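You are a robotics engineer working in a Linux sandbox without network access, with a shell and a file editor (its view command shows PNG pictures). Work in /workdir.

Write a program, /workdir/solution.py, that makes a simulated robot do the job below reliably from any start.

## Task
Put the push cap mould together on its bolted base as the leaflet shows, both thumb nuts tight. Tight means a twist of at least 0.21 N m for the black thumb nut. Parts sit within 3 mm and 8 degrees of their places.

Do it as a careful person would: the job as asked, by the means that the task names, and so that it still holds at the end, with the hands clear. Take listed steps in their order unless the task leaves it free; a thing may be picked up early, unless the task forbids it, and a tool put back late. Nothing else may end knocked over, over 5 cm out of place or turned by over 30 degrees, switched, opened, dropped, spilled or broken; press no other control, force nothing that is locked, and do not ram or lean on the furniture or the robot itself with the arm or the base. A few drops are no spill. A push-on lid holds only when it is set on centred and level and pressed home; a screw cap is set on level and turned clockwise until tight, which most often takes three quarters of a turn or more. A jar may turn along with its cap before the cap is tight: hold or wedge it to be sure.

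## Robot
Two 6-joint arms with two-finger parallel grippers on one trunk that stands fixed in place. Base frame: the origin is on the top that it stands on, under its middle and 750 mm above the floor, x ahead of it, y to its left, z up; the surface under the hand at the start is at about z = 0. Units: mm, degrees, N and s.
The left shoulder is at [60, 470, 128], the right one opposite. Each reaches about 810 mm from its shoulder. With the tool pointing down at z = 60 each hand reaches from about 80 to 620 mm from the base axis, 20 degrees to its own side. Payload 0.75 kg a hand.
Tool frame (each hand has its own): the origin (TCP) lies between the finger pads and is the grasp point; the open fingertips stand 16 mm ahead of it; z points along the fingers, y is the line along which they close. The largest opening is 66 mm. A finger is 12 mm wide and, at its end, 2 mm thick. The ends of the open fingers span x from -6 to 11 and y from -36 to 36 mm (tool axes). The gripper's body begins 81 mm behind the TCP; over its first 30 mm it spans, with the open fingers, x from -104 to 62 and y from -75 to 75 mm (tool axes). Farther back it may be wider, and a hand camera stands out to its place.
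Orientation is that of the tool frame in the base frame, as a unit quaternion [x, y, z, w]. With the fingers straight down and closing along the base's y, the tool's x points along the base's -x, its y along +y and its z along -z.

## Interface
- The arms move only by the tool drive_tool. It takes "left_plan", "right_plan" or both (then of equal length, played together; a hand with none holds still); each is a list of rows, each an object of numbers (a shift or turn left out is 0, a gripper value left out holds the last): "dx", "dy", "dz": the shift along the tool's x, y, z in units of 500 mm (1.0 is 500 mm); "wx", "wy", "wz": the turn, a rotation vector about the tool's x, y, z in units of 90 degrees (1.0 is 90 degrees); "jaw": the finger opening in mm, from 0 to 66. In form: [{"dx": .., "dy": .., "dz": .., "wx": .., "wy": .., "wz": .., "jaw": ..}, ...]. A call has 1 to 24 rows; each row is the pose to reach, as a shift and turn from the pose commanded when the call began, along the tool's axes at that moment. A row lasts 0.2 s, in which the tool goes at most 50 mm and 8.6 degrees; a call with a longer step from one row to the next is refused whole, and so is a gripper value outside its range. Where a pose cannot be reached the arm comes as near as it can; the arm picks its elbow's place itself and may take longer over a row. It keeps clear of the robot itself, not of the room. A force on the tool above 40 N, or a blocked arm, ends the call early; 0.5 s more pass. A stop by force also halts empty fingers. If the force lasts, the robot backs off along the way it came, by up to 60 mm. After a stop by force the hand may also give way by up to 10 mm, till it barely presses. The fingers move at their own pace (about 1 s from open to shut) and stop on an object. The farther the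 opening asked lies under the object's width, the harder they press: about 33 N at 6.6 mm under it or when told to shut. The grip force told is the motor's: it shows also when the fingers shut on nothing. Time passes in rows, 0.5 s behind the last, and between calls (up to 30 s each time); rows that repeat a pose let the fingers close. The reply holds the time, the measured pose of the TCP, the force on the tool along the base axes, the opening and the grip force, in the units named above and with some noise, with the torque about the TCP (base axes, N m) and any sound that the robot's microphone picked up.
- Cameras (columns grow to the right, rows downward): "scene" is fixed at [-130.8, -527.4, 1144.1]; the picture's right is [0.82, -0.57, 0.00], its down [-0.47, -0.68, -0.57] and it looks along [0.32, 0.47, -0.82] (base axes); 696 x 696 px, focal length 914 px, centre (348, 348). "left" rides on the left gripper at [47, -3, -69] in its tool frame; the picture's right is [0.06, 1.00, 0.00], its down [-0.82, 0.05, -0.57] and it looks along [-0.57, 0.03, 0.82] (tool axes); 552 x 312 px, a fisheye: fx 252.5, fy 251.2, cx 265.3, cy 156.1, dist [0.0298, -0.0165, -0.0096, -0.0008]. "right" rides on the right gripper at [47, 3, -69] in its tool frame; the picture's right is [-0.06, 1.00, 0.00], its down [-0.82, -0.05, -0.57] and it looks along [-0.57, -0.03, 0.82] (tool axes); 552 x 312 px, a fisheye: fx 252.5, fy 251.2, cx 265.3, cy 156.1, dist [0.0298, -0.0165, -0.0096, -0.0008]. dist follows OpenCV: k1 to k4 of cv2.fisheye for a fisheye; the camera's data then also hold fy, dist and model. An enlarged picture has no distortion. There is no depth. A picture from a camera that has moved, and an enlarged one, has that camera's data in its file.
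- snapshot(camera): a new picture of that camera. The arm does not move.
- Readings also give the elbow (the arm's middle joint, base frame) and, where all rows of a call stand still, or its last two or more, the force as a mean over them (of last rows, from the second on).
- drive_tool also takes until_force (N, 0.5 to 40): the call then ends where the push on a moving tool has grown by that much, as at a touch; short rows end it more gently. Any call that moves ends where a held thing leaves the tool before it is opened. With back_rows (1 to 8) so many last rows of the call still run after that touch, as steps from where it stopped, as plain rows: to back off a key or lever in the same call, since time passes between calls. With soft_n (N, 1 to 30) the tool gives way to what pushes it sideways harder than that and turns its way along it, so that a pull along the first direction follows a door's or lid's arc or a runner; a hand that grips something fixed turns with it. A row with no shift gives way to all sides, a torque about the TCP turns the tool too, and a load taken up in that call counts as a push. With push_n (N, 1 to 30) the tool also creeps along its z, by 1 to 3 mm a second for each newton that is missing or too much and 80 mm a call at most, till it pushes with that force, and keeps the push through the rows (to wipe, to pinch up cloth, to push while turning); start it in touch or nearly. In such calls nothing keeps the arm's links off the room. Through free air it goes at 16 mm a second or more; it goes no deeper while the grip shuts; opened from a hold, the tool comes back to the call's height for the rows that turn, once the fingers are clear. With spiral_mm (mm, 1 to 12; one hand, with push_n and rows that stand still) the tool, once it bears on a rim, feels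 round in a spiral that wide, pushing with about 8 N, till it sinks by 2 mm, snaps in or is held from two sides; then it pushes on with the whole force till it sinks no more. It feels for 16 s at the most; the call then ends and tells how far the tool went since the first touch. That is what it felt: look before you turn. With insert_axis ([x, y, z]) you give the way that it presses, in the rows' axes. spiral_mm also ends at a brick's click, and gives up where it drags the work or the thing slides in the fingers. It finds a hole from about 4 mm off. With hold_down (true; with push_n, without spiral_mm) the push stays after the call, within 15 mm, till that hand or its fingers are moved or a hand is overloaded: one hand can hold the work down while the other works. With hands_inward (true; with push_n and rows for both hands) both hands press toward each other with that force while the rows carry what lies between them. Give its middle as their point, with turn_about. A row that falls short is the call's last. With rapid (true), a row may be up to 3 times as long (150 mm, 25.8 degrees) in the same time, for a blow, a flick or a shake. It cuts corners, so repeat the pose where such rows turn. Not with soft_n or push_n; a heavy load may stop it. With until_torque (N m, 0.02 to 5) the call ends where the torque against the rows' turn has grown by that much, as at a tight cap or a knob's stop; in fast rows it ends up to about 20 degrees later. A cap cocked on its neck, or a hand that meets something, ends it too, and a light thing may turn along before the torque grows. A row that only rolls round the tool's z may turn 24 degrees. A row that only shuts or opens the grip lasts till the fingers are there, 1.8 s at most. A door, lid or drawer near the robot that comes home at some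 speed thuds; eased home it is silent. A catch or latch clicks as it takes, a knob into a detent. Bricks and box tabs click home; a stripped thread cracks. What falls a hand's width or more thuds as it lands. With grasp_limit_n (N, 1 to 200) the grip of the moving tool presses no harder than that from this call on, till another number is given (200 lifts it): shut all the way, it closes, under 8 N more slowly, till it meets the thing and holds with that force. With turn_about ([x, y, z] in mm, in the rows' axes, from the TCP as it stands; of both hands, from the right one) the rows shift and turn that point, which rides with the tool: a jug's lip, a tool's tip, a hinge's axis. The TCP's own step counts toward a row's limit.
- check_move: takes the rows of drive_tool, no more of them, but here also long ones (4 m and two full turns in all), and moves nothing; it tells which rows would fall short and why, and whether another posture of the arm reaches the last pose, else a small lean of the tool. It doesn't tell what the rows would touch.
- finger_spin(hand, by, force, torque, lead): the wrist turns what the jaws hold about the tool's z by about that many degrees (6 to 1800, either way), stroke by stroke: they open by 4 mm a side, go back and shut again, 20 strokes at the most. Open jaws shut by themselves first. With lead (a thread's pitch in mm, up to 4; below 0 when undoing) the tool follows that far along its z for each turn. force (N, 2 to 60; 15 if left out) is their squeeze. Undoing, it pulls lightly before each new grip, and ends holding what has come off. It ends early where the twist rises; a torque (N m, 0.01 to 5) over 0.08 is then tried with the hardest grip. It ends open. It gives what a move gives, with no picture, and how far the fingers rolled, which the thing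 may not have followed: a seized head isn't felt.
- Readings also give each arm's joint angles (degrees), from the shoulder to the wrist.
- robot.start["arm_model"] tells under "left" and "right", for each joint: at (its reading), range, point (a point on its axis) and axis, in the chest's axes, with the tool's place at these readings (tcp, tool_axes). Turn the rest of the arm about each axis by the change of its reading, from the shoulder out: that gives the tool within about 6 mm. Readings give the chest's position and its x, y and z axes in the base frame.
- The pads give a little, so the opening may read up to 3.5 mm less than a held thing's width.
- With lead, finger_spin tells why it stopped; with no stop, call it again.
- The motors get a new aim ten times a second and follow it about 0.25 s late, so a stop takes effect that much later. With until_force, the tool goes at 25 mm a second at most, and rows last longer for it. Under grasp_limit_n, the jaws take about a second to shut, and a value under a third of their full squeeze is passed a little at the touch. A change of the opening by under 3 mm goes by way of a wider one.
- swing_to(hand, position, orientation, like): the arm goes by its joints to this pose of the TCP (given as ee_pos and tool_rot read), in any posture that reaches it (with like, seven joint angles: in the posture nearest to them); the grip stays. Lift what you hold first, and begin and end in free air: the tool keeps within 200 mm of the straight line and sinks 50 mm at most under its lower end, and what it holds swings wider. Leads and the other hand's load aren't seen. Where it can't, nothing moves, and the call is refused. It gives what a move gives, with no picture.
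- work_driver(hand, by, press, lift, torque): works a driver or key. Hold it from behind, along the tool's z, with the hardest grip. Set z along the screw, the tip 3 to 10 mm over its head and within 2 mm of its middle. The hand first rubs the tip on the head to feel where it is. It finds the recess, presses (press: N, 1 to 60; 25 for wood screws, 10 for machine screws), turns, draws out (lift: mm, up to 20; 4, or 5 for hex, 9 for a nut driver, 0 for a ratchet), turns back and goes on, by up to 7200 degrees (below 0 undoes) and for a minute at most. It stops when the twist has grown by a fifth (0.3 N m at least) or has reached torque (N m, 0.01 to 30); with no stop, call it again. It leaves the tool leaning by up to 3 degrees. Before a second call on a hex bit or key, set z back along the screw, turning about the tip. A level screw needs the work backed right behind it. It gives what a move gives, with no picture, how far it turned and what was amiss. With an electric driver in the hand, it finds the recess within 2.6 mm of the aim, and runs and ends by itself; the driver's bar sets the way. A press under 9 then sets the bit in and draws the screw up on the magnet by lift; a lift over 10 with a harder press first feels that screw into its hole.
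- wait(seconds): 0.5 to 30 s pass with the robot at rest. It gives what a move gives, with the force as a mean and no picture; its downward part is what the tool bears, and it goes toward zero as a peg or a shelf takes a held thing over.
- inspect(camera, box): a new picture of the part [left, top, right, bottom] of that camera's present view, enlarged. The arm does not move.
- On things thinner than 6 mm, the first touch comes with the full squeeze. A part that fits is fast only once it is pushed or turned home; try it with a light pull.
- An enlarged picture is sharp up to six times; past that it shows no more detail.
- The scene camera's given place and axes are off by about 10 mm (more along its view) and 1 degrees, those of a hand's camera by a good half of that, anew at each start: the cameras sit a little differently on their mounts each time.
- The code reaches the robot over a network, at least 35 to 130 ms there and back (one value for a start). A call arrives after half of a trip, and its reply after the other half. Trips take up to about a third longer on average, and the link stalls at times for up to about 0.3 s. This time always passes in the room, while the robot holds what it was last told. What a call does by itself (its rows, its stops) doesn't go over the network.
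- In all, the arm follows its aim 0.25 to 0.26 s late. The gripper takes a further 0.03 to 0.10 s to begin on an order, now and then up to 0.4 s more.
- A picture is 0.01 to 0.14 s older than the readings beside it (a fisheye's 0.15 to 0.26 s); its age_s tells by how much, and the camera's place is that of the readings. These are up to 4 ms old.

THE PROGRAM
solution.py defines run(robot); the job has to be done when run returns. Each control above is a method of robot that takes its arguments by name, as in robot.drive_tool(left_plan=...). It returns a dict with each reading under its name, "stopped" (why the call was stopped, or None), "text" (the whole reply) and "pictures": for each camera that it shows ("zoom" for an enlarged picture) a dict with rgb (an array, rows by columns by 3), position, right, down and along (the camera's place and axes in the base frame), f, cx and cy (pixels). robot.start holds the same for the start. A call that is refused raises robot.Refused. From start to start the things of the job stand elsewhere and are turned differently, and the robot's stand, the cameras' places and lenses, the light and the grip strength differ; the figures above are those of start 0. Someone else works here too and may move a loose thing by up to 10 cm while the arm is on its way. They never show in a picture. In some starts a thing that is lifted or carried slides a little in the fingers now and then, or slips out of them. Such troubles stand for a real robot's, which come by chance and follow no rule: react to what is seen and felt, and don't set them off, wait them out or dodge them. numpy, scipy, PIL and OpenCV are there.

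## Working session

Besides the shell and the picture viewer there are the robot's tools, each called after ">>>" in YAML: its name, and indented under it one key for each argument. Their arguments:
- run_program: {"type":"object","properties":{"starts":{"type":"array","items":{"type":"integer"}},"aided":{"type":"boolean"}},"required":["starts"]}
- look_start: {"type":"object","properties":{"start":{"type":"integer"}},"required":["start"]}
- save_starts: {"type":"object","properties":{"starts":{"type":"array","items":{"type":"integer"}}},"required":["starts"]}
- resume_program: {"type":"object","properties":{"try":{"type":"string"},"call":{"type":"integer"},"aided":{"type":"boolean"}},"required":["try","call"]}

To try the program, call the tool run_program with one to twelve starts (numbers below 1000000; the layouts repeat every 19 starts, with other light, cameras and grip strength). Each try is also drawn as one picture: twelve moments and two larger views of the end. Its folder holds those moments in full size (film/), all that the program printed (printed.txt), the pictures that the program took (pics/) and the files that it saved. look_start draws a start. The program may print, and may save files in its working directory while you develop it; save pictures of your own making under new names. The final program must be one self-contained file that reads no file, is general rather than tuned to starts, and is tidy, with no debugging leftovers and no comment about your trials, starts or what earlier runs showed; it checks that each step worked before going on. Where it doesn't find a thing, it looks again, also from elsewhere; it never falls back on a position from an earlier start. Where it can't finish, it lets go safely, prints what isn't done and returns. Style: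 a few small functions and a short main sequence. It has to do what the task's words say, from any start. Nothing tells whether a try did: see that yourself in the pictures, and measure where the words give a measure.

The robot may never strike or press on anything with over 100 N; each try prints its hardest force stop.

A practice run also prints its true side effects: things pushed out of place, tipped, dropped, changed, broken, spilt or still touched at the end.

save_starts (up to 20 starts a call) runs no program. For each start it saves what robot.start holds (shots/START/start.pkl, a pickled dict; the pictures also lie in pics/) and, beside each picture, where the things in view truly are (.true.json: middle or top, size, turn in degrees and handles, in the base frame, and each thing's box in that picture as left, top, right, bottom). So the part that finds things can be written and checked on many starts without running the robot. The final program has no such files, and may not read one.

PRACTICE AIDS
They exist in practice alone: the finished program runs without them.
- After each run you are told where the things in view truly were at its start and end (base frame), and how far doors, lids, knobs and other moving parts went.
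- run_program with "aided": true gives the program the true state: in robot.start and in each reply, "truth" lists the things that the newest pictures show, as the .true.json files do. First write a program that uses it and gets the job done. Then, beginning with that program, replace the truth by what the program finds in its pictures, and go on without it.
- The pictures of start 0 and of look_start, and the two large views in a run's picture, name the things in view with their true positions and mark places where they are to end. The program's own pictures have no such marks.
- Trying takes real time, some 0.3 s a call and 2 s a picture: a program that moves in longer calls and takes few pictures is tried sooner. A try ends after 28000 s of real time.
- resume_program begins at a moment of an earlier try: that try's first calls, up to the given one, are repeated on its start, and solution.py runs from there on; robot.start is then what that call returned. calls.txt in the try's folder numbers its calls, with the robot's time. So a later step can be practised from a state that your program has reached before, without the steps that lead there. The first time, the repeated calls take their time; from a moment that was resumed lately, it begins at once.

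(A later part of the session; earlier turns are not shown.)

```bash
cd /workdir && cat src/a_geom.py src/b_parts.py
```

```text
"""Puts the push cap mould together. The hand cameras measure every pose by fitting shape models to edges."""
import copy
import functools
import itertools
from dataclasses import dataclass

import cv2
import numpy as np
from scipy import fft
from scipy.optimize import least_squares
from scipy.spatial.transform import Rotation

inv, norm = np.linalg.inv, np.linalg.norm


# ---------------------------------------------------------------- poses (4 x 4 matrices; mm and degrees)

def pose(at=(0, 0, 0), turn=(0, 0, 0)):
    T = np.eye(4)
    T[:3, :3], T[:3, 3] = cv2.Rodrigues(np.radians(np.array(turn, float)))[0], at
    return T


def frame(at, rotation):
    return pose(at, rotation.as_rotvec(degrees=True))


def upright(x, y, z=0, yaw=0):
    return pose((x, y, z), (0, 0, yaw))


def raised(T, by):
    return pose((0, 0, by)) @ T


def apply(T, points):
    return np.asarray(points, float) @ T[:3, :3].T + T[:3, 3]


def turn_of(T):
    return Rotation.from_matrix(T[:3, :3]).as_rotvec(degrees=True)


def yaw_of(T):
    return np.degrees(np.arctan2(T[1, 0], T[0, 0]))


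def nudged(T, by):
    """T shifted by by[:3] and turned about its own origin by by[3:]."""
    out = pose(turn=by[3:]) @ T
    out[:3, 3] = T[:3, 3] + by[:3]
    return out


def gap(A, B):
    """The nudge that takes B to A."""
    return np.r_[A[:3, 3] - B[:3, 3], turn_of(A @ inv(B))]


def swing(a, b):
    """The shortest turn from direction a to direction b."""
    axis = np.cross(a, b)
    return axis / (norm(axis) + 1e-12) * np.degrees(np.arctan2(norm(axis), np.dot(a, b)))


def wrapped(angle):
    return (angle + 180) % 360 - 180


# ---------------------------------------------------------------- shapes

def quad(x0, x1, y0, y1, z):
    return [(x0, y0, z), (x1, y0, z), (x1, y1, z), (x0, y1, z)]


def box(x0, x1, y0, y1, z0, z1):
    return quad(x0, x1, y0, y1, z0) + quad(x0, x1, y0, y1, z1)


def slab(length, width, height, bevel=.45):
    x, y = length / 2, width / 2
    return quad(-x, x, -y, y, 0) + quad(bevel - x, x - bevel, bevel - y, y - bevel, height)


def pair(x, *rest):
    return [(x, *rest), (-x, *rest)]


def line(a, b, step):
    a, along = np.array(a, float), np.subtract(b, a)
    n = max(1, int(norm(along) / step))
    return np.c_[a + np.outer((np.arange(n) + .5) / n, along), np.tile(along / norm(along), (n, 1))]


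def ring(x, y, r, z, step):
    a = np.linspace(0, 2 * np.pi, max(10, int(6.3 * r / step)), endpoint=False)
    return np.c_[x + r * np.cos(a), y + r * np.sin(a), z + 0 * a, -np.sin(a), np.cos(a), 0 * a]


def faces(corners):
    """Outward normals and offsets of a block's six faces."""
    c = corners[np.array([(0, 1, 2, 3), (4, 5, 6, 7), (0, 1, 5, 4), (1, 2, 6, 5), (2, 3, 7, 6), (3, 0, 4, 7)])]
    n = np.cross(c[:, 2] - c[:, 0], c[:, 3] - c[:, 1])
    n *= (np.sign((n * (c.mean(1) - corners.mean(0))).sum(1)) / norm(n, axis=1))[:, None]
    return n, (n * c.mean(1)).sum(1)


class Shape:
    """Convex blocks (8 corners), upright rods (x, y, r, z0, z1, top's r) and the rims of holes (x, y, r, z)."""

    def __init__(self, blocks=(), rods=(), rims=()):
        self.blocks, self.rods, self.rims = [np.array(b, float) for b in blocks], list(rods), list(rims)
        self.faces = [faces(b) for b in self.blocks]

    def joined(self, other, x, y, z):
        return Shape(self.blocks + [b + (x, y, z) for b in other.blocks],
                     self.rods + [np.add(r, (x, y, 0, z, z, 0)) for r in other.rods],
                     self.rims + [np.add(r, (x, y, 0, z)) for r in other.rims])

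    def hulls(self):
        """The corners of each solid."""
        return self.blocks + [np.vstack([ring(x, y, r, z, 5)[:, :3] for z in ends]) for x, y, r, *ends, _ in self.rods]

    def outline(self, eye, step):
        """Points on the edges and silhouettes for this eye, and the edges' directions there."""
        out = [line(c[i], c[j], step) for c in self.blocks for k in range(4)
               for i, j in ((k, (k + 1) % 4), (k + 4, (k + 1) % 4 + 4), (k, k + 4))]
        out += [ring(*rim, step) for rim in self.rims]
        for x, y, r, z0, z1, top in self.rods:
            out += [ring(x, y, r, z0, step), ring(x, y, top, z1, step)]
            away = np.hypot(eye[0] - x, eye[1] - y)
            if away > r and z1 - z0 > 5:
                for a in np.arctan2(eye[1] - y, eye[0] - x) + np.arccos(r / away) * np.array([1, -1]):
                    foot = x + r * np.cos(a), y + r * np.sin(a)
                    out.append(line((*foot, z0), (*foot, z1 - r + top), step))
        return np.hsplit(np.vstack(out), 2)

    def hides(self, points, eye, grow=-.1):
        ray = eye - points + 1e-7
        hidden = np.zeros(len(points), bool)
        for n, offset in self.faces:
            rate = ray @ n.T
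            t = (offset + grow - points @ n.T) / rate
            hidden |= np.where(rate < 0, t, 0).max(1).clip(0) < np.where(rate > 0, t, 1).min(1).clip(None, 1)
        flat = (ray[:, :2] ** 2).sum(1)
        for x, y, r, z0, z1, _ in self.rods:
            off = points[:, :2] - (x, y)
            mid = -(off * ray[:, :2]).sum(1) / flat
            half = np.sqrt((mid ** 2 - ((off ** 2).sum(1) - (r + grow) ** 2) / flat).clip(0))
            t = (np.array([[z0 - grow], [z1 + grow]]) - points[:, 2]) / ray[:, 2]
            hidden |= np.maximum(mid - half, t.min(0)).clip(0) < np.minimum(mid + half, t.max(0)).clip(None, 1)
        return hidden


# ---------------------------------------------------------------- the mould and the hand

@dataclass(eq=False)
class Kind:
    name: str
    shape: Shape
    height: float           # of its top face
    width: float = 0        # between the fingers
    grip: float = 0         # height of the fingertips above its foot
    seats: tuple = ()       # along the base
    level: float = 0        # of its foot above the table, once seated
    entries: tuple = ()     # heights above the seat at which it meets something that guides it

    @property
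    def round(self):
        return not self.shape.blocks


def plate(length, height, rims):
    return Shape([slab(length, 56, height)], rims=[(x, 0, r, height) for x, r in rims]), height, 56


def turned(bore, *stages):
    height = stages[-1][2]
    return Shape(rods=[(0, 0, *stage) for stage in stages], rims=[(0, 0, bore, height)] * (bore > 0)), height


BASE = Kind("base", Shape([slab(209, 82.4, 16, 0)],
                          pair(64, 0, 5.9, 16, 103.8, 4.45) + pair(64, 0, 4, 103.8, 122, 3)
                          + pair(43, 0, 2.9, 16, 41.6, 1.6)
                          + pair(94.2, 30, 4.6, 16, 20.4, 4.6) + pair(94.2, -30, 4.6, 16, 20.4, 4.6)), 16)
RACK = Kind("rack", Shape([slab(170, 36, 24, 0)], pair(74.5, 0, 5.2, 24, 26.5, 5.2),
                          [(x, 0, 7.1, 24) for x in (-50, 0, 50)]), 24)
PIN = Kind("ejector pin", *turned(0, (6.5, 0, 5, 6.5), (4, 5, 69, 3.4)), 8, 47, (-27, 27), 22, (6,))
NUT = Kind("black thumb nut", *turned(4.4, (9, 0, 4, 9), (14, 4, 15, 13.3)), 28, 2, (-64, 64), 105, (17,))
STEPS = (
    Kind("black ejector plate", *plate(100, 12, pair(43, 4.1) + pair(27, 7.7)), 1.5, (0,), 16, (26,)),
    PIN,
    Kind("blue retainer plate", *plate(100, 10, pair(43, 4.1) + pair(27, 5.2)), 1.5, (0,), 28, (63, 14)),
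    Kind("red buffer", *turned(4.7, (10, 0, 22, 10)), 20, 6, (-27, 27), 38, (53,)),
    Kind("grey spacer", *turned(6.6, (12.5, 0, 45, 12.45)), 25, 26, (-64, 64), 16, (106, 88)),
    Kind("silver core plate", *plate(160, 16, pair(64, 7.1) + pair(27, 16.2)), 2, (0,), 61, (61, 43, 30)),
    Kind("copper core", *turned(4.55, (15, 0, 8, 15), (11, 8, 22, 9.05)), 22, 10, (-27, 27), 69, (22, 8)),
    Kind("gold cavity plate", *plate(160, 20, pair(64, 9.9) + [(0, 6.6)]), 2.5, (0,), 77, (45, 14)),
    Kind("brass guide bush", *turned(6.35, (9, 0, 18, 9), (12, 18, 26, 12)), 24, 17.5, (-64, 64), 79, (43, 25, 18)),
    Kind("steel sprue bush", *turned(5.7, (6, 0, 19, 6), (11, 19, 31, 9.5)), 22, 19, (0,), 78, (19,)),
    NUT,
)


def fingers(opening):
    y = opening / 2
    finger = np.array(quad(-1.6, 8.4, y - .2, y + 1.3, 16) + quad(-36.5, 26.7, y + 9.7, y + 45.2, -79))
    return Shape([finger, finger * (1, -1, 1)])


@functools.cache
def hand_points(opening):
    """Points all over the fingers and the undersides of the rail and the two cameras."""
    bodies = [box(-38, 30, -75, 75, -81, -111), box(33, 62, -15, 15, -57, -111),
              [(-106, -26, -90), (-50, -26, -108), (-50, 26, -108), (-106, 26, -90)] + quad(-112, -50, -26, 26, -140)]
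    lines = [line(a, b, 6) for c in fingers(opening).blocks + Shape(bodies).blocks
             for i, j, k, m in ((0, 1, 3, 2), (0, 1, 4, 5), (1, 2, 5, 6), (2, 3, 6, 7), (3, 0, 7, 4))
             for a, b in zip(np.linspace(c[i], c[j], 8), np.linspace(c[k], c[m], 8))]
    return np.vstack([points[:, :3] for points in lines] + fingers(opening).blocks)


def pointing(lean=0):
    """The tool pointing down, leant about the line along which its fingers close."""
    return pose(turn=(0, 180 + lean, 0))


def grasp(kind, lean, shift):
    """The tool's pose as seen from a part that it holds."""
    tilt = np.radians(abs(lean))
    return pose((shift, 0, kind.grip + 5 * (np.cos(tilt) + np.sin(tilt)))) @ pointing(lean) @ pose((-3, 0, -11))
```

```bash
cd /workdir && cat src/c_view.py src/d_arm.py
```

```text
# ---------------------------------------------------------------- pictures

def camera_pose(picture):
    return frame(picture["position"], Rotation.from_matrix(np.c_[picture["right"], picture["down"], picture["along"]]))


def sample(image, uv):
    flat = uv.reshape(-1, 2).astype("f4")
    grid = np.vstack([flat, np.zeros((1000 - len(flat) % 1000, 2), "f4")]).reshape(-1, 1000, 2)
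    values = cv2.remap(image, grid, None, cv2.INTER_LINEAR).reshape(-1, *image.shape[2:])
    return values[:len(flat)].reshape(uv.shape[:-1] + image.shape[2:])


def grain(image, blur, floor):
    """Edge directions as unit complex numbers of twice the angle; faint edges give shorter ones."""
    soft = cv2.GaussianBlur(np.log(image + 25), (0, 0), blur)
    slope = (cv2.Sobel(soft, -1, 1, 0, ksize=1) + 1j * cv2.Sobel(soft, -1, 0, 1, ksize=1)) / 2
    return (slope ** 2).sum(2) / ((abs(slope) ** 2).sum(2) + floor ** 2)


def match(spectrum, uv, normals):
    """For every shift (wrapping round) of these edge points, how well they agree with a grain's spectrum."""
    mark = np.zeros(spectrum.shape, "c8")
    col, row = np.round(uv).astype(int).T
    np.add.at(mark, (row % mark.shape[0], col % mark.shape[1]), (normals @ (1, 1j)) ** 2 / len(uv))
    return fft.ifft2(spectrum * fft.fft2(mark).conj()).real


class View:
    """An enlarged picture. T is the camera's pose, open marks the pixels that the hand does not cover."""

    def __init__(self, picture, T):
        self.T = T
        self.f, self.centre = picture["f"], np.array([picture["cx"], picture["cy"]]) - .5
        self.image = cv2.GaussianBlur(np.asarray(picture["rgb"], "f4"), (0, 0), .7)
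        self.grain = grain(self.image, 1.2, .03)
        self.open = np.pad(np.ones(np.subtract(self.image.shape[:2], 8), "f4"), 4)

    def moved(self, T):
        twin = copy.copy(self)
        twin.T, twin.open = T, self.open.copy()
        return twin

    @property
    def eye(self):
        return self.T[:3, 3]

    def project(self, points):
        p = (points - self.eye) @ self.T[:3, :3]
        return self.centre + self.f * p[..., :2] / np.maximum(p[..., 2:], 1)

    def ray(self, uv):
        return self.T[:3, :3] @ np.r_[(uv - self.centre) / self.f, 1]

    def landing(self, uv, z):
        ray = self.ray(uv)
        return self.eye + ray * (z - self.eye[2]) / ray[2]

    def without(self, shape, T, margin=4):
        """This view with a shape masked out."""
        twin = self.moved(self.T)
        for corners in shape.hulls():
            hull = cv2.convexHull(self.project(apply(T, corners)).astype("i4"))
            cv2.fillConvexPoly(twin.open, hull, 0)
            cv2.polylines(twin.open, [hull], True, 0, 2 * margin)
        return twin

    def sees(self, points, others=()):
        seen = sample(self.open, self.project(points)) > .99
        for shape, T in others:
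            seen &= ~shape.hides(apply(inv(T), points), apply(inv(T), self.eye))
        return seen

    def colours(self, points):
        return sample(self.image, self.project(points))

    def edges(self, shape, T, others=(), spacing=3):
        """The edge points that should show: their places, pixels and normals in the picture."""
        eye = apply(inv(T), self.eye)
        points, along = shape.outline(eye, spacing * norm(eye) / self.f)
        seen = ~shape.hides(points, eye) & self.sees(apply(T, points), others)
        points, ahead = apply(T, points[seen]), apply(T, (points + .01 * along)[seen])
        uv = self.project(points)
        normals = (self.project(ahead) - uv)[:, ::-1] * (1, -1)
        return points, uv, normals / norm(normals, axis=1, keepdims=True)

    def slide(self, shape, T, reach, others=()):
        """T moved across the line of sight, by up to reach mm, to where its edges agree best."""
        _, uv, normals = self.edges(shape, T, others)
        if len(uv) < 12:
            return T
        score = fft.fftshift(match(fft.fft2(np.pad(self.grain * self.open, (0, 88))), uv, normals))
        shifts = np.moveaxis(np.indices(score.shape)[::-1], 0, 2) - np.array(score.shape[::-1]) // 2
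        near = norm(shifts, axis=2) <= reach * self.f / norm(T[:3, 3] - self.eye)
        turn = swing(self.ray(uv.mean(0)), self.ray(uv.mean(0) + shifts[near][score[near].argmax()]))
        return pose(self.eye, turn) @ pose(-self.eye) @ T

    def steps(self, uv, normals, reach):
        """Colour steps along each normal: their offsets in pixels and their strengths (0 to 1)."""
        offsets = np.arange(-reach - 2, reach + 3.)
        profile = sample(self.image, uv[:, None] + offsets[:, None] * normals[:, None])
        size = norm(profile[:, 2:] - profile[:, :-2], axis=2)
        a, b, c = size[:, :-2], size[:, 1:-1], size[:, 2:]
        strength = ((b > a) & (b >= c)) * b ** 2 / (b ** 2 + (.12 * profile[:, 2:-2].mean(2) + 3) ** 2)
        return offsets[2:-2] + ((c - a) / np.maximum(4 * b - 2 * a - 2 * c, 1e-6)).clip(-.5, .5), strength

    def fit(self, shape, guess, spread, others=(), reaches=(10, 5, 3)):
        """The pose that lays the shape on the picture's edges, the share found, and its information matrix."""
        T, prior = guess, np.diag(1 / np.square(spread))
        for reach in reaches:
            points, uv, normals = self.edges(shape, T, others)
            if len(uv) < 12:
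                return guess, 0., np.zeros((6, 6))
            moved = [self.project(apply(nudged(T, d) @ inv(T), points)) for d in np.eye(6) / 100]
            J = 100 * ((moved - uv) * normals).sum(2).T
            offsets, strength = self.steps(uv, normals, reach)
            change, pull = np.zeros(6), prior @ gap(T, guess)
            for width in np.geomspace(reach / 2, max(.7, reach / 8), 8):
                vote = strength * np.exp(-.5 * ((offsets - (J @ change)[:, None]) / width) ** 2)
                support = vote.sum(1)
                weight = 1 / (support + .15) / (2 * width) ** 2
                information = (J.T * weight * support) @ J
                change = np.linalg.solve(information + prior, J.T @ (weight * (vote * offsets).sum(1)) - pull)
            T = nudged(T, change)
        return T, support.clip(0, 1).mean(), information

    def proof(self, shape, T, others=()):
        """How well (0 to 1) the picture's edges bear out a shape, in place and in direction."""
        _, uv, normals = self.edges(shape, T, others)
        if len(uv) < 6:
            return 0.
        offsets, strength = self.steps(uv, normals, 3)
        support = (strength * np.exp(-.5 * (offsets / max(.8, .3 * self.f / norm(T[:3, 3] - self.eye))) ** 2)).sum(1)
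        col, row = np.round(uv).astype(int).T
        return np.mean(support.clip(0, 1) * np.cos(np.angle(self.grain[row, col] / (normals @ (1, 1j)) ** 2)))

    def search(self, kinds, cell=1.6, size=384):
        """Rough poses of whatever looks like the top face of one of these kinds standing on the table."""
        above = self.moved(pose(self.eye, (180, 0, 0)))
        above.f, middle = self.eye[2] / cell, self.landing(np.divide(self.open.shape, 2), 0)
        above.centre = above.centre + size / 2 - above.project(middle)
        rows, cols = (np.indices((size, size)) - size / 2) * cell
        source = self.project(middle + np.dstack([cols, -rows, 0 * rows]))
        shown = cv2.erode(sample(self.open, source), np.ones((5, 5)))
        spectrum = fft.fft2(grain(sample(self.image, source), .7, .04) * shown)
        for kind in kinds:
            points, along = kind.shape.outline((0, 0, 1e4), cell)
            face = abs(points[:, 2] - kind.height) < .01
            yaws, scores = range(0, 1 if kind.round else 180, 3), []
            for T in (upright(*middle[:2], 0, yaw) for yaw in yaws):
                uv = above.project(apply(T, points[face])) - above.project(apply(T, (0, 0, kind.height)))
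                scores.append(match(spectrum, uv, (along[face] @ T[:2, :3].T)[:, ::-1]))
            best = np.max(scores, 0)
            peaks = np.argwhere((best == cv2.dilate(best, np.ones((13, 13)))) & (best > .3))
            for row, col in sorted(peaks, key=lambda peak: -best[tuple(peak)])[:14 if kind.round else 2]:
                x, y, _ = above.landing(np.array([col, row]), kind.height)
                yield kind, upright(x, y, 0, yaws[np.argmax([score[row, col] for score in scores])])


# ---------------------------------------------------------------- an arm

UPPER_ARM, FOREARM, HAND, REACH = 305.9, 300., 199.7, 588.


class Setback(Exception):
    """A step did not work."""


class Friction:
    """Learns, by a Kalman filter for each joint, how far the command must lead it: sag plus or minus a dead band."""

    def __init__(self):
        self.sag, self.band = np.array([0, -.7, -.5, 0, 0, 0]), np.array([.15, .42, .5, .1, .17, .25])
        self.doubt = np.array([np.diag([.1, (band / 3) ** 2]) for band in self.band])
        self.side = np.zeros(6)

    def lead(self, step):
        self.side = np.clip(self.side + 5 * step / self.band, -1, 1)
        return self.sag + self.side * self.band

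    def learn(self, lag, last_step, distance):
        self.doubt += np.diag([.02 ** 2 + (.002 * distance) ** 2, .01 ** 2])
        for j in np.flatnonzero(abs(self.side) == 1):
            h, P = np.array([1, self.side[j]]), self.doubt[j]
            gain = P @ h / (h @ P @ h + .06 ** 2 + (.2 * last_step[j]) ** 2)
            self.sag[j], self.band[j] = (self.sag[j], self.band[j]) + gain * (lag[j] - self.lead(0)[j])
            P -= np.outer(gain, h @ P)
        self.band = self.band.clip(.03, 1.2)
        self.side = np.clip((lag - self.sag) / self.band, -1, 1)


class Arm:
    """Works in true poses: the joints truly stand at their readings plus offsets, which the camera measures."""

    def __init__(self, robot, side):
        self.robot, self.side, self.lens = robot, side, robot.start["pictures"][side]
        self.sign = 1 if side == "left" else -1
        self.shoulder = np.array([60., 470 * self.sign, 128])
        self.offsets, self.friction, self.held = np.zeros(6), Friction(), None
        self.note(robot.start)
        self.aim = self.place(self.read + self.friction.sag)
        self.mount = inv(self.tool) @ camera_pose(self.lens)

    def note(self, reply):
        reading = frame(reply[self.side + "_ee_pos"], Rotation.from_quat(reply[self.side + "_tool_rot"]))
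        self.read, self.opening = self.joints(reading), reply[self.side + "_opening"]
        return reply

    @property
    def tool(self):
        return self.place(self.read + self.offsets)

    def wrist(self, T):
        return T[:3, 3] - HAND * T[:3, 2] - self.shoulder

    def joints(self, T):
        wrist = self.wrist(T)
        bend = np.arccos(np.clip((wrist @ wrist - UPPER_ARM ** 2 - FOREARM ** 2) / (2 * UPPER_ARM * FOREARM), -1, 1))
        lean = np.arctan2(norm(wrist[:2]), wrist[2]) - np.angle(UPPER_ARM + FOREARM * np.exp(1j * bend))
        arm = np.degrees([np.arctan2(wrist[1], wrist[0]), lean, bend])
        R = pose(turn=(0, -arm[1] - arm[2], 0)) @ pose(turn=(0, 0, -arm[0])) @ T
        return np.r_[arm, np.degrees(np.arctan2([R[1, 2], norm(R[:2, 2]), R[2, 1]], [R[0, 2], R[2, 2], -R[2, 0]]))]

    def place(self, joints):
        T = pose(self.shoulder)
        for angle, axis, length in zip(joints, (2, 1, 1, 2, 1, 2), (0, 0, UPPER_ARM, FOREARM, 0, HAND)):
            T = T @ pose((0, 0, length), angle * np.eye(3)[axis])
        return T

    def drawn_in(self, T, radius=np.inf):
        """T, moved level toward the shoulder till the wrist is within reach and within that radius."""
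        x, y, z = self.wrist(T)
        share = min(1, min(radius, np.sqrt(REACH ** 2 - z ** 2)) / np.hypot(x, y))
        return upright(x * (share - 1), y * (share - 1)) @ T

    def strain(self, T):
        """How awkward a pose is; infinite where the arm cannot take it."""
        stretch, (_, _, bend, twist, pitch, roll) = norm(self.wrist(T)), abs(self.joints(T))
        if stretch > REACH or bend > 150 or twist > 70 or not 20 < pitch < 120 or roll > 165:
            return np.inf
        return max(0, stretch - 565) / 40 + (twist / 60) ** 2 + (roll / 200) ** 2

    def follow(self, route, pace=45, jaw=None, free=True):
        """Runs through these joint angles at pace mm a row, easing in and out. Free: it touches nothing."""
        route = np.vstack([self.read + self.offsets, route])
        route = np.vstack([route[:1]] + [np.linspace(a, b, int(abs(b - a).max() / 3) + 2)[1:]
                                         for a, b in zip(route, route[1:])])
        legs = np.array([gap(b, a) for a, b in itertools.pairwise(map(self.place, route))])
        marks = np.cumsum(np.r_[0, np.maximum(norm(legs[:, :3], axis=1) / pace, norm(legs[:, 3:], axis=1) / 7.5)])
        count = int(marks[-1] + (2.99 if pace > 20 else 1.99))
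        speeds = np.minimum(np.arange(count) + .5, np.arange(count)[::-1] + .5).clip(0, 2 if pace > 20 else 1)
        stops = np.cumsum(np.r_[0, speeds]) / speeds.sum() * marks[-1]
        rows = np.array([np.interp(stops, marks, angles) for angles in route.T]).T - self.offsets
        self.send([self.place(b + self.friction.lead(b - a)) for a, b in zip(rows, rows[1:])], jaw)
        if free:
            self.friction.learn(self.joints(self.aim) - self.read, rows[-1] - rows[-2], norm(legs[:, :3], axis=1).sum())

    def send(self, aims, jaw=None, **options):
        chain = [self.aim]
        for aim in aims:
            step = gap(aim, chain[-1])
            count = int(max(norm(step[:3]) / 49, norm(step[3:]) / 8.4)) + 1
            chain += [nudged(chain[-1], step * (k + 1) / count) for k in range(count)]
        for batch in np.array_split(chain[1:], (len(chain) + 18) // 20):
            rows = [np.r_[T[:3, 3] / 500, turn_of(T) / 90].tolist() for T in inv(self.aim) @ batch]
            plan = [dict(zip(("dx", "dy", "dz", "wx", "wy", "wz", "jaw"), row + [jaw] * (jaw is not None)))
                    for row in rows]
            reply = self.note(self.robot.drive_tool(**{self.side + "_plan": plan}, **options))
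            self.aim = batch[-1]
            if reply["stopped"]:
                self.aim = self.place(self.read + self.friction.sag)
                raise Setback(f"the {self.side} arm was stopped: {reply['stopped']}")

    def straight(self, start, goal):
        step = gap(goal, start)
        shares = np.linspace(0, 1, int(norm(step) / 8) + 2)[1:]
        return [self.joints(self.drawn_in(nudged(start, share * step))) for share in shares]

    def move(self, goal, pace=30, **options):
        self.follow(self.straight(self.tool, goal), pace, **options)

    def settle(self, goal, within=.5):
        """Goes to the goal and corrects till it is there."""
        for _ in range(6):
            self.move(goal, 8)
            if norm(gap(goal, self.tool) * (1, 1, .5, .7, .7, .5)) < within:
                break

    def jaws(self, opening):
        self.send([self.aim], float(opening))
        self.friction.doubt[:, 0, 0] += .1

    def look(self, points, margin=.05):
        """An enlarged picture of these points."""
        camera, lens = self.tool @ self.mount, self.lens
        seen = apply(inv(camera), points)
        flat = (seen[:, :2] / seen[:, 2:].clip(1)).clip(-1.1, 1.1)
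        half = np.ptp(flat, axis=0).max() / 2 + margin
        corners = (flat.min(0) + flat.max(0)) / 2 + half * np.array([(-1, -1), (1, -1), (-1, 1), (1, 1)])
        K = np.array([[lens["f"], 0, lens["cx"]], [0, lens["fy"], lens["cy"]], [0, 0, 1]])
        u, v = cv2.fisheye.distortPoints(corners[None], K, np.array(lens["dist"]))[0].T
        size = np.array(np.shape(lens["rgb"])[1::-1])
        low = np.clip([u[::2].max(), v[:2].max()], 0, size - 40)
        high = np.clip([u[1::2].min(), v[2:].min()], low + 40, size)
        reply = self.robot.inspect(camera=self.side, box=[int(edge) for edge in (*low, *high)])
        view = View(reply["pictures"]["zoom"], camera)
        view.arm, view.read = self, self.read
        return view
```

```bash
cd /workdir && cat src/e_bench.py src/f_job.py
```

```text
# ---------------------------------------------------------------- what lies on the table

CELL, CORNER, CELLS = 2.5, np.array([-240., -760.]), (416, 608)
LEAFLET_SLOPE = 2.
ROBOT = Shape([box(-240, -15, -25, 25, 0, 600), box(-15, 22, -25, 25, 0, 220)],
              [(0, 0, 48, 0, 55, 48), (0, 0, 36, 0, 130, 36)]
              + [(60, y, r, 0, z, r) for y in (-470, 470) for r, z in ((105, 18), (68, 170))])


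@dataclass(eq=False)
class Thing:
    kind: Kind
    T: np.ndarray
    score: float = 1


def cells(points):
    return ((points[..., :2] - CORNER) / CELL).round().clip(0, np.subtract(CELLS, 1)).astype("i4")


def widened(grid, by):
    size = 2 * round(by / CELL) + 1
    return cv2.dilate(grid.astype("f4"), cv2.getStructuringElement(cv2.MORPH_ELLIPSE, (size, size)))


def is_green(colours):
    red, green, blue = np.moveaxis(colours, -1, 0)
    return (green > 1.05 * red + 2) & (green > .95 * blue)


class Bench:
    """The things found so far, and a map of where the table was seen bare, covered, or covered by the leaflet."""

    def __init__(self):
        self.base, self.mould, self.things = None, BASE.shape, []
        self.ground = np.dstack([np.moveaxis(np.indices(CELLS), 0, 2) * CELL + CORNER, np.zeros(CELLS)])
        self.bare, self.covered, self.bright = np.zeros((3, *CELLS), bool)

    def standing(self, but=None):
        return [(self.mould, self.base)] + [(t.kind.shape, t.T) for t in self.things if t is not but]

    def chart(self, view):
        colours = view.colours(self.ground)
        for shape, T in self.standing():
            if view.sees(np.vstack([apply(T, corners) for corners in shape.hulls()])).any():
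                view = view.without(shape, T)
        seen = view.sees(self.ground)
        self.bare |= seen & is_green(colours)
        self.covered |= seen & (self.ground[..., 0] > 130)
        self.bright |= seen & (colours.min(2) > 150)

    def skyline(self, but=None):
        """Returns a function that tells how badly points come too near to anything but that thing."""
        heights = np.zeros(CELLS, "f4")
        solids = [apply(T, c) for shape, T in self.standing(but) + [(ROBOT, pose())] for c in shape.hulls()]
        for corners in sorted(solids, key=lambda c: c[:, 2].max()):
            cv2.fillConvexPoly(heights, cv2.convexHull(cells(corners)[:, ::-1].copy()), corners[:, 2].max())
        covered = widened(widened(self.bare | ~self.covered, 8) == 0, 8) > 0
        paper = cv2.morphologyEx(widened(self.bright, 15) * covered, cv2.MORPH_OPEN, np.ones((3, 90)))
        heights = np.maximum(heights, (LEAFLET_SLOPE * CELL * np.cumsum(widened(paper, 5), 0)).clip(0, 290))
        layers = [(widened(heights, margin), cost) for margin, cost in ((2.5, 20), (5, 2), (10, .5))]
        unknown = widened(covered & (heights == 0) & (widened(paper, 20) == 0), 5)

        def crowding(points):
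            at, z = tuple(cells(points).T), points[:, 2].clip(0) + 1.5
            return (sum(cost * np.tanh((layer[at] - z).max().clip(0) / 6) for layer, cost in layers)
                    + 3 * (unknown[at] * (1 - z / 200).clip(0) ** 2).max())
        return crowding

    def identify(self, view, kinds):
        """The things of these kinds in a view."""
        found = []
        for kind, T in view.search(kinds):
            T = view.fit(kind.shape, T, (3, 3, 1.5, .4, .4, 3), reaches=(5, 3))[0]
            found.append(Thing(kind, T, view.proof(kind.shape, T)))
        return found


# ---------------------------------------------------------------- the work

CLEAR = 134.    # what travels at this height passes over the posts


@dataclass(eq=False)
class Stance:
    """How an arm stands to a part: grip is the tool's pose as seen from the part."""
    cost: float
    arm: Arm
    grip: np.ndarray


def cheapest(stances):
    return min(stances, key=lambda stance: stance.cost)


def corners_of(shape, T):
    return apply(T, np.vstack(shape.hulls()))


class Fitter:
    def __init__(self, robot):
        self.robot, self.bench = robot, Bench()
        self.arms = [Arm(robot, side) for side in ("left", "right")]
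        self.busy = None

    # ---- getting about

    def body(self, arm):
        """Points on the hand and on what it holds."""
        points = hand_points(round(arm.opening))
        if arm.held:
            points = np.vstack([points, apply(arm.held.T, arm.held.kind.shape.outline((0, 0, 0), 5)[0])])
        return points

    def aloft(self, arm, T):
        return arm.drawn_in(raised(T, max(0, CLEAR - apply(T, self.body(arm))[:, 2].min())))

    def travel(self, arm, goal, jaw=None):
        """Up, across and down to the goal, with the other arm out of the way."""
        if self.busy not in (None, arm):
            self.park(self.busy)
        self.busy = arm
        start, end, body = self.aloft(arm, arm.tool), self.aloft(arm, goal), self.body(arm)
        crowding = self.bench.skyline() if self.bench.base is not None else lambda points: 0
        routes = [[arm.joints(T) for T in (start, arm.drawn_in(start, radius), arm.drawn_in(end, radius), end)]
                  for radius in (600, 450, 380, 310, 240)]
        across = min(routes, key=lambda route: round(max(crowding(apply(arm.place(joints), body))
                                                         for joints in np.linspace(*route[1:3], 20)), 1))
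        arm.follow(arm.straight(arm.tool, start) + across + arm.straight(end, goal), jaw=jaw)

    def outpost(self, arm, radius, bearing, height=270):
        return upright(*arm.shoulder[:2], height, -arm.sign * bearing) @ upright(radius, 0) @ pointing()

    def park(self, arm):
        self.travel(arm, self.outpost(arm, 250, 5))
        self.busy = None

    def look(self, arm, points, margin=.05):
        return arm.look(points, margin).without(fingers(arm.opening), arm.tool)

    # ---- calibration and survey

    def find_camera(self, arm):
        """Measures from the open fingers where the camera sits on the hand."""
        shape = fingers(arm.opening)
        for bearing in (5, 35, 60):
            self.travel(arm, self.outpost(arm, 250, bearing))
            view = arm.look(apply(arm.tool, box(-25, 8, -45, 45, -5, 16)), 0).moved(arm.mount)
            guesses = [view.slide(shape, pose(arm.mount[:3, 2] * depth), 18) for depth in range(-21, 22, 3)]
            fits = [view.fit(shape, pose(apply(T, (3, 0, 10)) - (3, 0, 10)), (5, 5, 5, .4, .4, .4), (), (20, 10, 5))
                    for T in guesses]
            T, share, _ = max(fits, key=lambda fit: fit[1])
            if share > .4:
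                arm.mount = inv(T) @ arm.mount
                return
        raise Setback(f"the {arm.side} camera does not show the fingers")

    def sweep(self, arm):
        """Pictures of this arm's side of the table."""
        views = []
        for radius, bearing in ((250, 5), (420, 0), (420, 30), (420, 58), (420, 85), (250, 115), (250, 58)):
            self.travel(arm, self.outpost(arm, radius, bearing))
            views.append(self.look(arm, apply(arm.tool, [(47, -180, 270), (47, 180, 270), (-200, 0, 270)]), 0))
        return views

    def find_base(self, views):
        found = []
        for view in views:
            for _, T in view.search([BASE]):
                T = view.fit(BASE.shape, T, (10, 10, 10, 3, 3, 3), reaches=(20, 10, 5, 3))[0]
                found.append(Thing(BASE, T, view.proof(BASE.shape, T)))
        best = max(found, key=lambda thing: thing.score, default=None)
        if not best or best.score < .5:
            raise Setback("the base was not found")
        return upright(*best.T[:2, 3], 0, yaw_of(best.T))

    def sight_base(self, arm, base):
        """Sees the base from three sides: the joint readings, and the base as seen from the tool."""
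        bearing, sightings = arm.joints(base @ pointing())[0], []
        for roll, height in ((-80, 175), (0, 230), (80, 175)):
            tool = upright(*base[:2, 3], height, bearing + roll) @ pointing()
            self.travel(arm, arm.drawn_in(tool, 490))
            view = self.look(arm, corners_of(BASE.shape, base), .12)
            guesses = [view.slide(BASE.shape, base @ upright(0, 0, 0, yaw), 70) for yaw in (-6, -2, 2, 6)]
            T, share, _ = max((view.fit(BASE.shape, T, (10, 10, 10, 3, 3, 3), reaches=(20, 12, 8, 5, 3, 3))
                               for T in guesses), key=lambda fit: fit[1])
            if share > .55:
                sightings.append((arm, arm.read, inv(arm.tool) @ T))
        if len(sightings) < 2:
            raise Setback(f"the {arm.side} camera does not show the base")
        return sightings

    def calibrate(self, base):
        """Finds the joint offsets, and the place of the base, with which all sightings agree."""
        sightings = [s for arm in self.arms[::-1] for s in self.sight_base(arm, base)]

        def misfit(x):
            self.arms[0].offsets, self.arms[1].offsets = x[:6], x[6:12]
            self.bench.base = base @ upright(x[12], x[13], 0, x[14])
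            gaps = [gap(arm.place(read + arm.offsets) @ seen, self.bench.base) for arm, read, seen in sightings]
            return np.r_[x[:12] / 2.5, np.ravel(np.divide(gaps, (.7, .7, .7, .3, .3, .15)))]
        misfit(least_squares(misfit, np.zeros(15), loss="soft_l1", f_scale=2).x)

    def survey(self):
        views = []
        self.park(self.arms[1])
        for arm in self.arms:
            self.find_camera(arm)
            views += self.sweep(arm)
        self.calibrate(self.find_base(views))
        views = [view.moved(view.arm.place(view.read + view.arm.offsets) @ view.arm.mount) for view in views]
        self.take_stock(views)
        for view in views:
            self.bench.chart(view)

    def take_stock(self, views):
        pass

    # ---- planning

    def stance(self, arm, kind, T, grip, rise, crowding):
        """The best side from which to hold a part at T by this grip, with room to lift it by rise."""
        stances = []
        for yaw in range(0, 360, 15 if kind.round else 180):
            turned_grip = upright(0, 0, 0, yaw) @ grip
            tool = T @ turned_grip
            cost = arm.strain(tool)
            if cost < np.inf:
                cost += arm.strain(raised(tool, rise)) + crowding(apply(tool, hand_points(min(66, kind.width + 14))))
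            stances.append(Stance(cost, arm, turned_grip))
        return cheapest(stances)

    def plan(self, thing, seat):
        """How to take a thing and how and where to put it: in its seat, or first on a free spot nearer by."""
        kind, crowding, options = thing.kind, self.bench.skyline(thing), []
        shifts = (0,) if kind.round else (0, 9)
        for arm, lean, shift in itertools.product(self.arms, (0, -12, -20, -28, -36, 12, 20, 28, 36), shifts):
            grip = grasp(kind, lean, -3 if kind is NUT and lean == 0 else shift)
            take = self.stance(arm, kind, thing.T, grip, 35, crowding)
            put = self.stance(arm, kind, seat, grip, CLEAR - kind.level, crowding)
            take.cost += (lean / 25) ** 2 + shift / 20
            put.cost += (lean / 30) ** 2 + 100 * (kind is NUT and lean != 0)
            options.append((take, put))
        take, put = min(options, key=lambda pair: pair[0].cost + pair[1].cost)
        first, last = (cheapest(stances) for stances in zip(*options))
        if take.cost + put.cost <= first.cost + last.cost + (10 if kind is PIN else 1.5) < np.inf:
            return take, put, seat
        return first, *self.relay(kind, first, last, seat, crowding)

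    def relay(self, kind, take, put, seat, crowding):
        """A stance and a bare spot at which to set a part down, so that it can be taken anew for its seat."""
        bare = self.bench.bare.astype("u1")
        for shape, T in self.bench.standing():
            cv2.fillConvexPoly(bare, cv2.convexHull(cells(corners_of(shape, T))[:, ::-1].copy()), 0)
        room = CELL * cv2.distanceTransform(bare, cv2.DIST_L2, 5)[::8, ::8]
        spots = self.bench.ground[::8, ::8][room > (45 if kind.round else 55)]
        reach = np.max([abs(norm(spots[:, :2] - s.arm.shoulder[:2], axis=1) - 380) for s in (take, put)], 0)
        footprint, options = kind.shape.outline((0, 0, 0), 5)[0] * (1.15, 1.3, 1), []
        for x, y, _ in spots[np.argsort(reach)[:30]]:
            spot = upright(x, y, 0, take.arm.joints(upright(x, y) @ pointing())[0])
            down, up = (self.stance(s.arm, kind, spot, s.grip, 70, crowding) for s in (take, put))
            options.append((down.cost + up.cost + crowding(apply(spot, footprint)), down, spot))
        cost, down, spot = min(options, key=lambda option: option[0], default=(np.inf, None, None))
        if take.cost + put.cost + cost > 15:
            raise Setback(f"no way was found to reach the {kind.name}")
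        return down, spot

    # ---- handling

    def inspect_thing(self, arm, thing):
        """Measures a loose thing from close by."""
        shape, others = thing.kind.shape, self.bench.standing(thing)
        view = self.look(arm, corners_of(shape, thing.T), .15)
        guess = view.slide(shape, thing.T, 10, others)
        T = view.fit(shape, upright(*guess[:3, 3], yaw_of(guess)), (3, 3, 1, .3, .3, 3), others, (16, 8, 4))[0]
        if view.proof(shape, T, others) < .4:
            raise Setback(f"the {thing.kind.name} is not where it was")
        thing.T = T

    def pick(self, thing, stance):
        arm, kind = stance.arm, thing.kind
        above = kind.height - kind.grip + 6
        self.travel(arm, arm.drawn_in(thing.T @ stance.grip @ pose((0, 0, -above - (35 if kind.round else 55)))),
                    min(66., kind.width + 30.))
        self.inspect_thing(arm, thing)
        tool = thing.T @ stance.grip
        arm.move(raised(tool, above), 20, jaw=min(66., kind.width + 14.))
        arm.settle(tool, .8)
        arm.jaws(0)
        arm.held = Thing(kind, inv(arm.tool) @ thing.T)
        if not -5 < arm.opening - kind.width < 1.5:
            raise Setback(f"the fingers missed the {kind.name}")
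        arm.move(raised(tool, 30), 12)

    def measure_hold(self, arm, view):
        """Measures how the held part lies between the fingers."""
        held, view = arm.held, view.moved(arm.mount)
        pads = pose((3, 0, 10))
        shape = Shape().joined(held.kind.shape, *-apply(inv(held.T), pads[:3, 3]) * (1 - held.kind.round, 0, 1))
        shift = pose(apply(inv(held.T), pads[:3, 3]) * (1 - held.kind.round, 0, 1))
        guess = held.T @ shift
        guess[1, 3] = 0
        if held.kind.round:
            guess = nudged(guess, np.r_[0, 0, 0, swing(guess[:3, 2], guess[:3, 2] * (1, 0, 1))])
        else:
            guess = nudged(guess, np.r_[0, 0, 0, swing(guess[:3, 1], guess[:3, 1] * (0, 1, 0))])
        T, share, _ = view.fit(shape, guess, (1.5, .7, 1, .5, 1.5, .5), reaches=(20, 10, 5, 4))
        if share < .35:
            raise Setback(f"the {held.kind.name} does not lie in the fingers as it should")
        held.T = T @ inv(shift)

    def vantage(self, arm, tool):
        """A place beside the mould from which the camera sees it past a held plate."""
        crowding, body = self.bench.skyline(), self.body(arm)
        places = [self.aloft(arm, tool @ pose((35, side, 0))) for side in (-110, 110)]
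        return min(places, key=lambda T: arm.strain(raised(T, -5)) + crowding(apply(T, body)))

    def aim_at(self, arm, seat):
        """Sees the held part and the mould in one picture: the tool pose that seats the part."""
        window = [(20, -50, 25), (20, 50, 25), (-45, 0, 0), (40, 0, 100)]
        view = self.look(arm, apply(arm.tool, window))
        self.measure_hold(arm, view)
        view = view.without(arm.held.kind.shape, arm.tool @ arm.held.T, 5)
        base, share, _ = view.fit(self.bench.mould, self.bench.base, (2, 2, 2, .5, .5, .5), reaches=(14, 7, 4, 3))
        if share < .35:
            raise Setback("the mould does not look as it should")
        return base @ inv(self.bench.base) @ seat @ inv(arm.held.T)

    def release(self, arm, rise):
        kind, arm.held = arm.held.kind, None
        tool = arm.tool
        arm.jaws(min(66, kind.width + 10))
        arm.move(raised(tool, rise), 15)

    def lower(self, arm, goal, start, end):
        """Lowers the held part in short stages from start to end above the goal; False if it is held up."""
        for height in np.linspace(start, end, int((start - end) / 22) + 2)[1:]:
            arm.move(raised(goal, height), 7, free=False)
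            if gap(arm.tool, goal)[2] > max(height, 0) + 2.5:
                arm.move(raised(goal, height - 3), 7, free=False)
                if gap(arm.tool, goal)[2] > max(height, 0) + 2:
                    return False
        return True

    def insert(self, arm, seat):
        kind = arm.held.kind
        tool, first = seat @ inv(arm.held.T), kind.entries[0]
        self.travel(arm, raised(tool, first + 14) if kind.round else self.vantage(arm, tool))
        goal = self.aim_at(arm, seat)
        if not kind.round:
            arm.move(self.aloft(arm, goal))
            arm.move(raised(goal, first + 10), 15)
        arm.settle(raised(goal, first + 3))
        if kind.round:
            goal = self.aim_at(arm, seat)
            arm.settle(raised(goal, first + 1.5))
        if kind is NUT:
            return self.screw(arm, goal)
        stages = [first] + [entry - 5 for entry in kind.entries if entry > 7] + [-1.5]
        if not all(self.lower(arm, goal, *stage) for stage in itertools.pairwise(stages)):
            raise Setback(f"the {kind.name} does not go in")
        self.release(arm, 45)

    def screw(self, arm, goal):
        pass

    def fit_part(self, kind, x):
        seat = self.bench.base @ upright(x, 0, kind.level)
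        while True:
            thing = min((t for t in self.bench.things if t.kind is kind), key=lambda t: -t.T[1, 3] * seat[1, 0] * x)
            take, put, place = self.plan(thing, seat)
            self.pick(thing, take)
            self.bench.things.remove(thing)
            arm, there = take.arm, place @ put.grip @ inv(take.grip)
            if place is seat:
                self.insert(arm, there)
                self.bench.mould = self.bench.mould.joined(kind.shape, x, 0, kind.level)
                return
            goal = there @ inv(arm.held.T)
            self.travel(arm, raised(goal, 20))
            arm.settle(raised(goal, 5), 1)
            self.lower(arm, goal, 5, -1.5)
            self.release(arm, 30)
            self.bench.things.append(Thing(kind, there))
```

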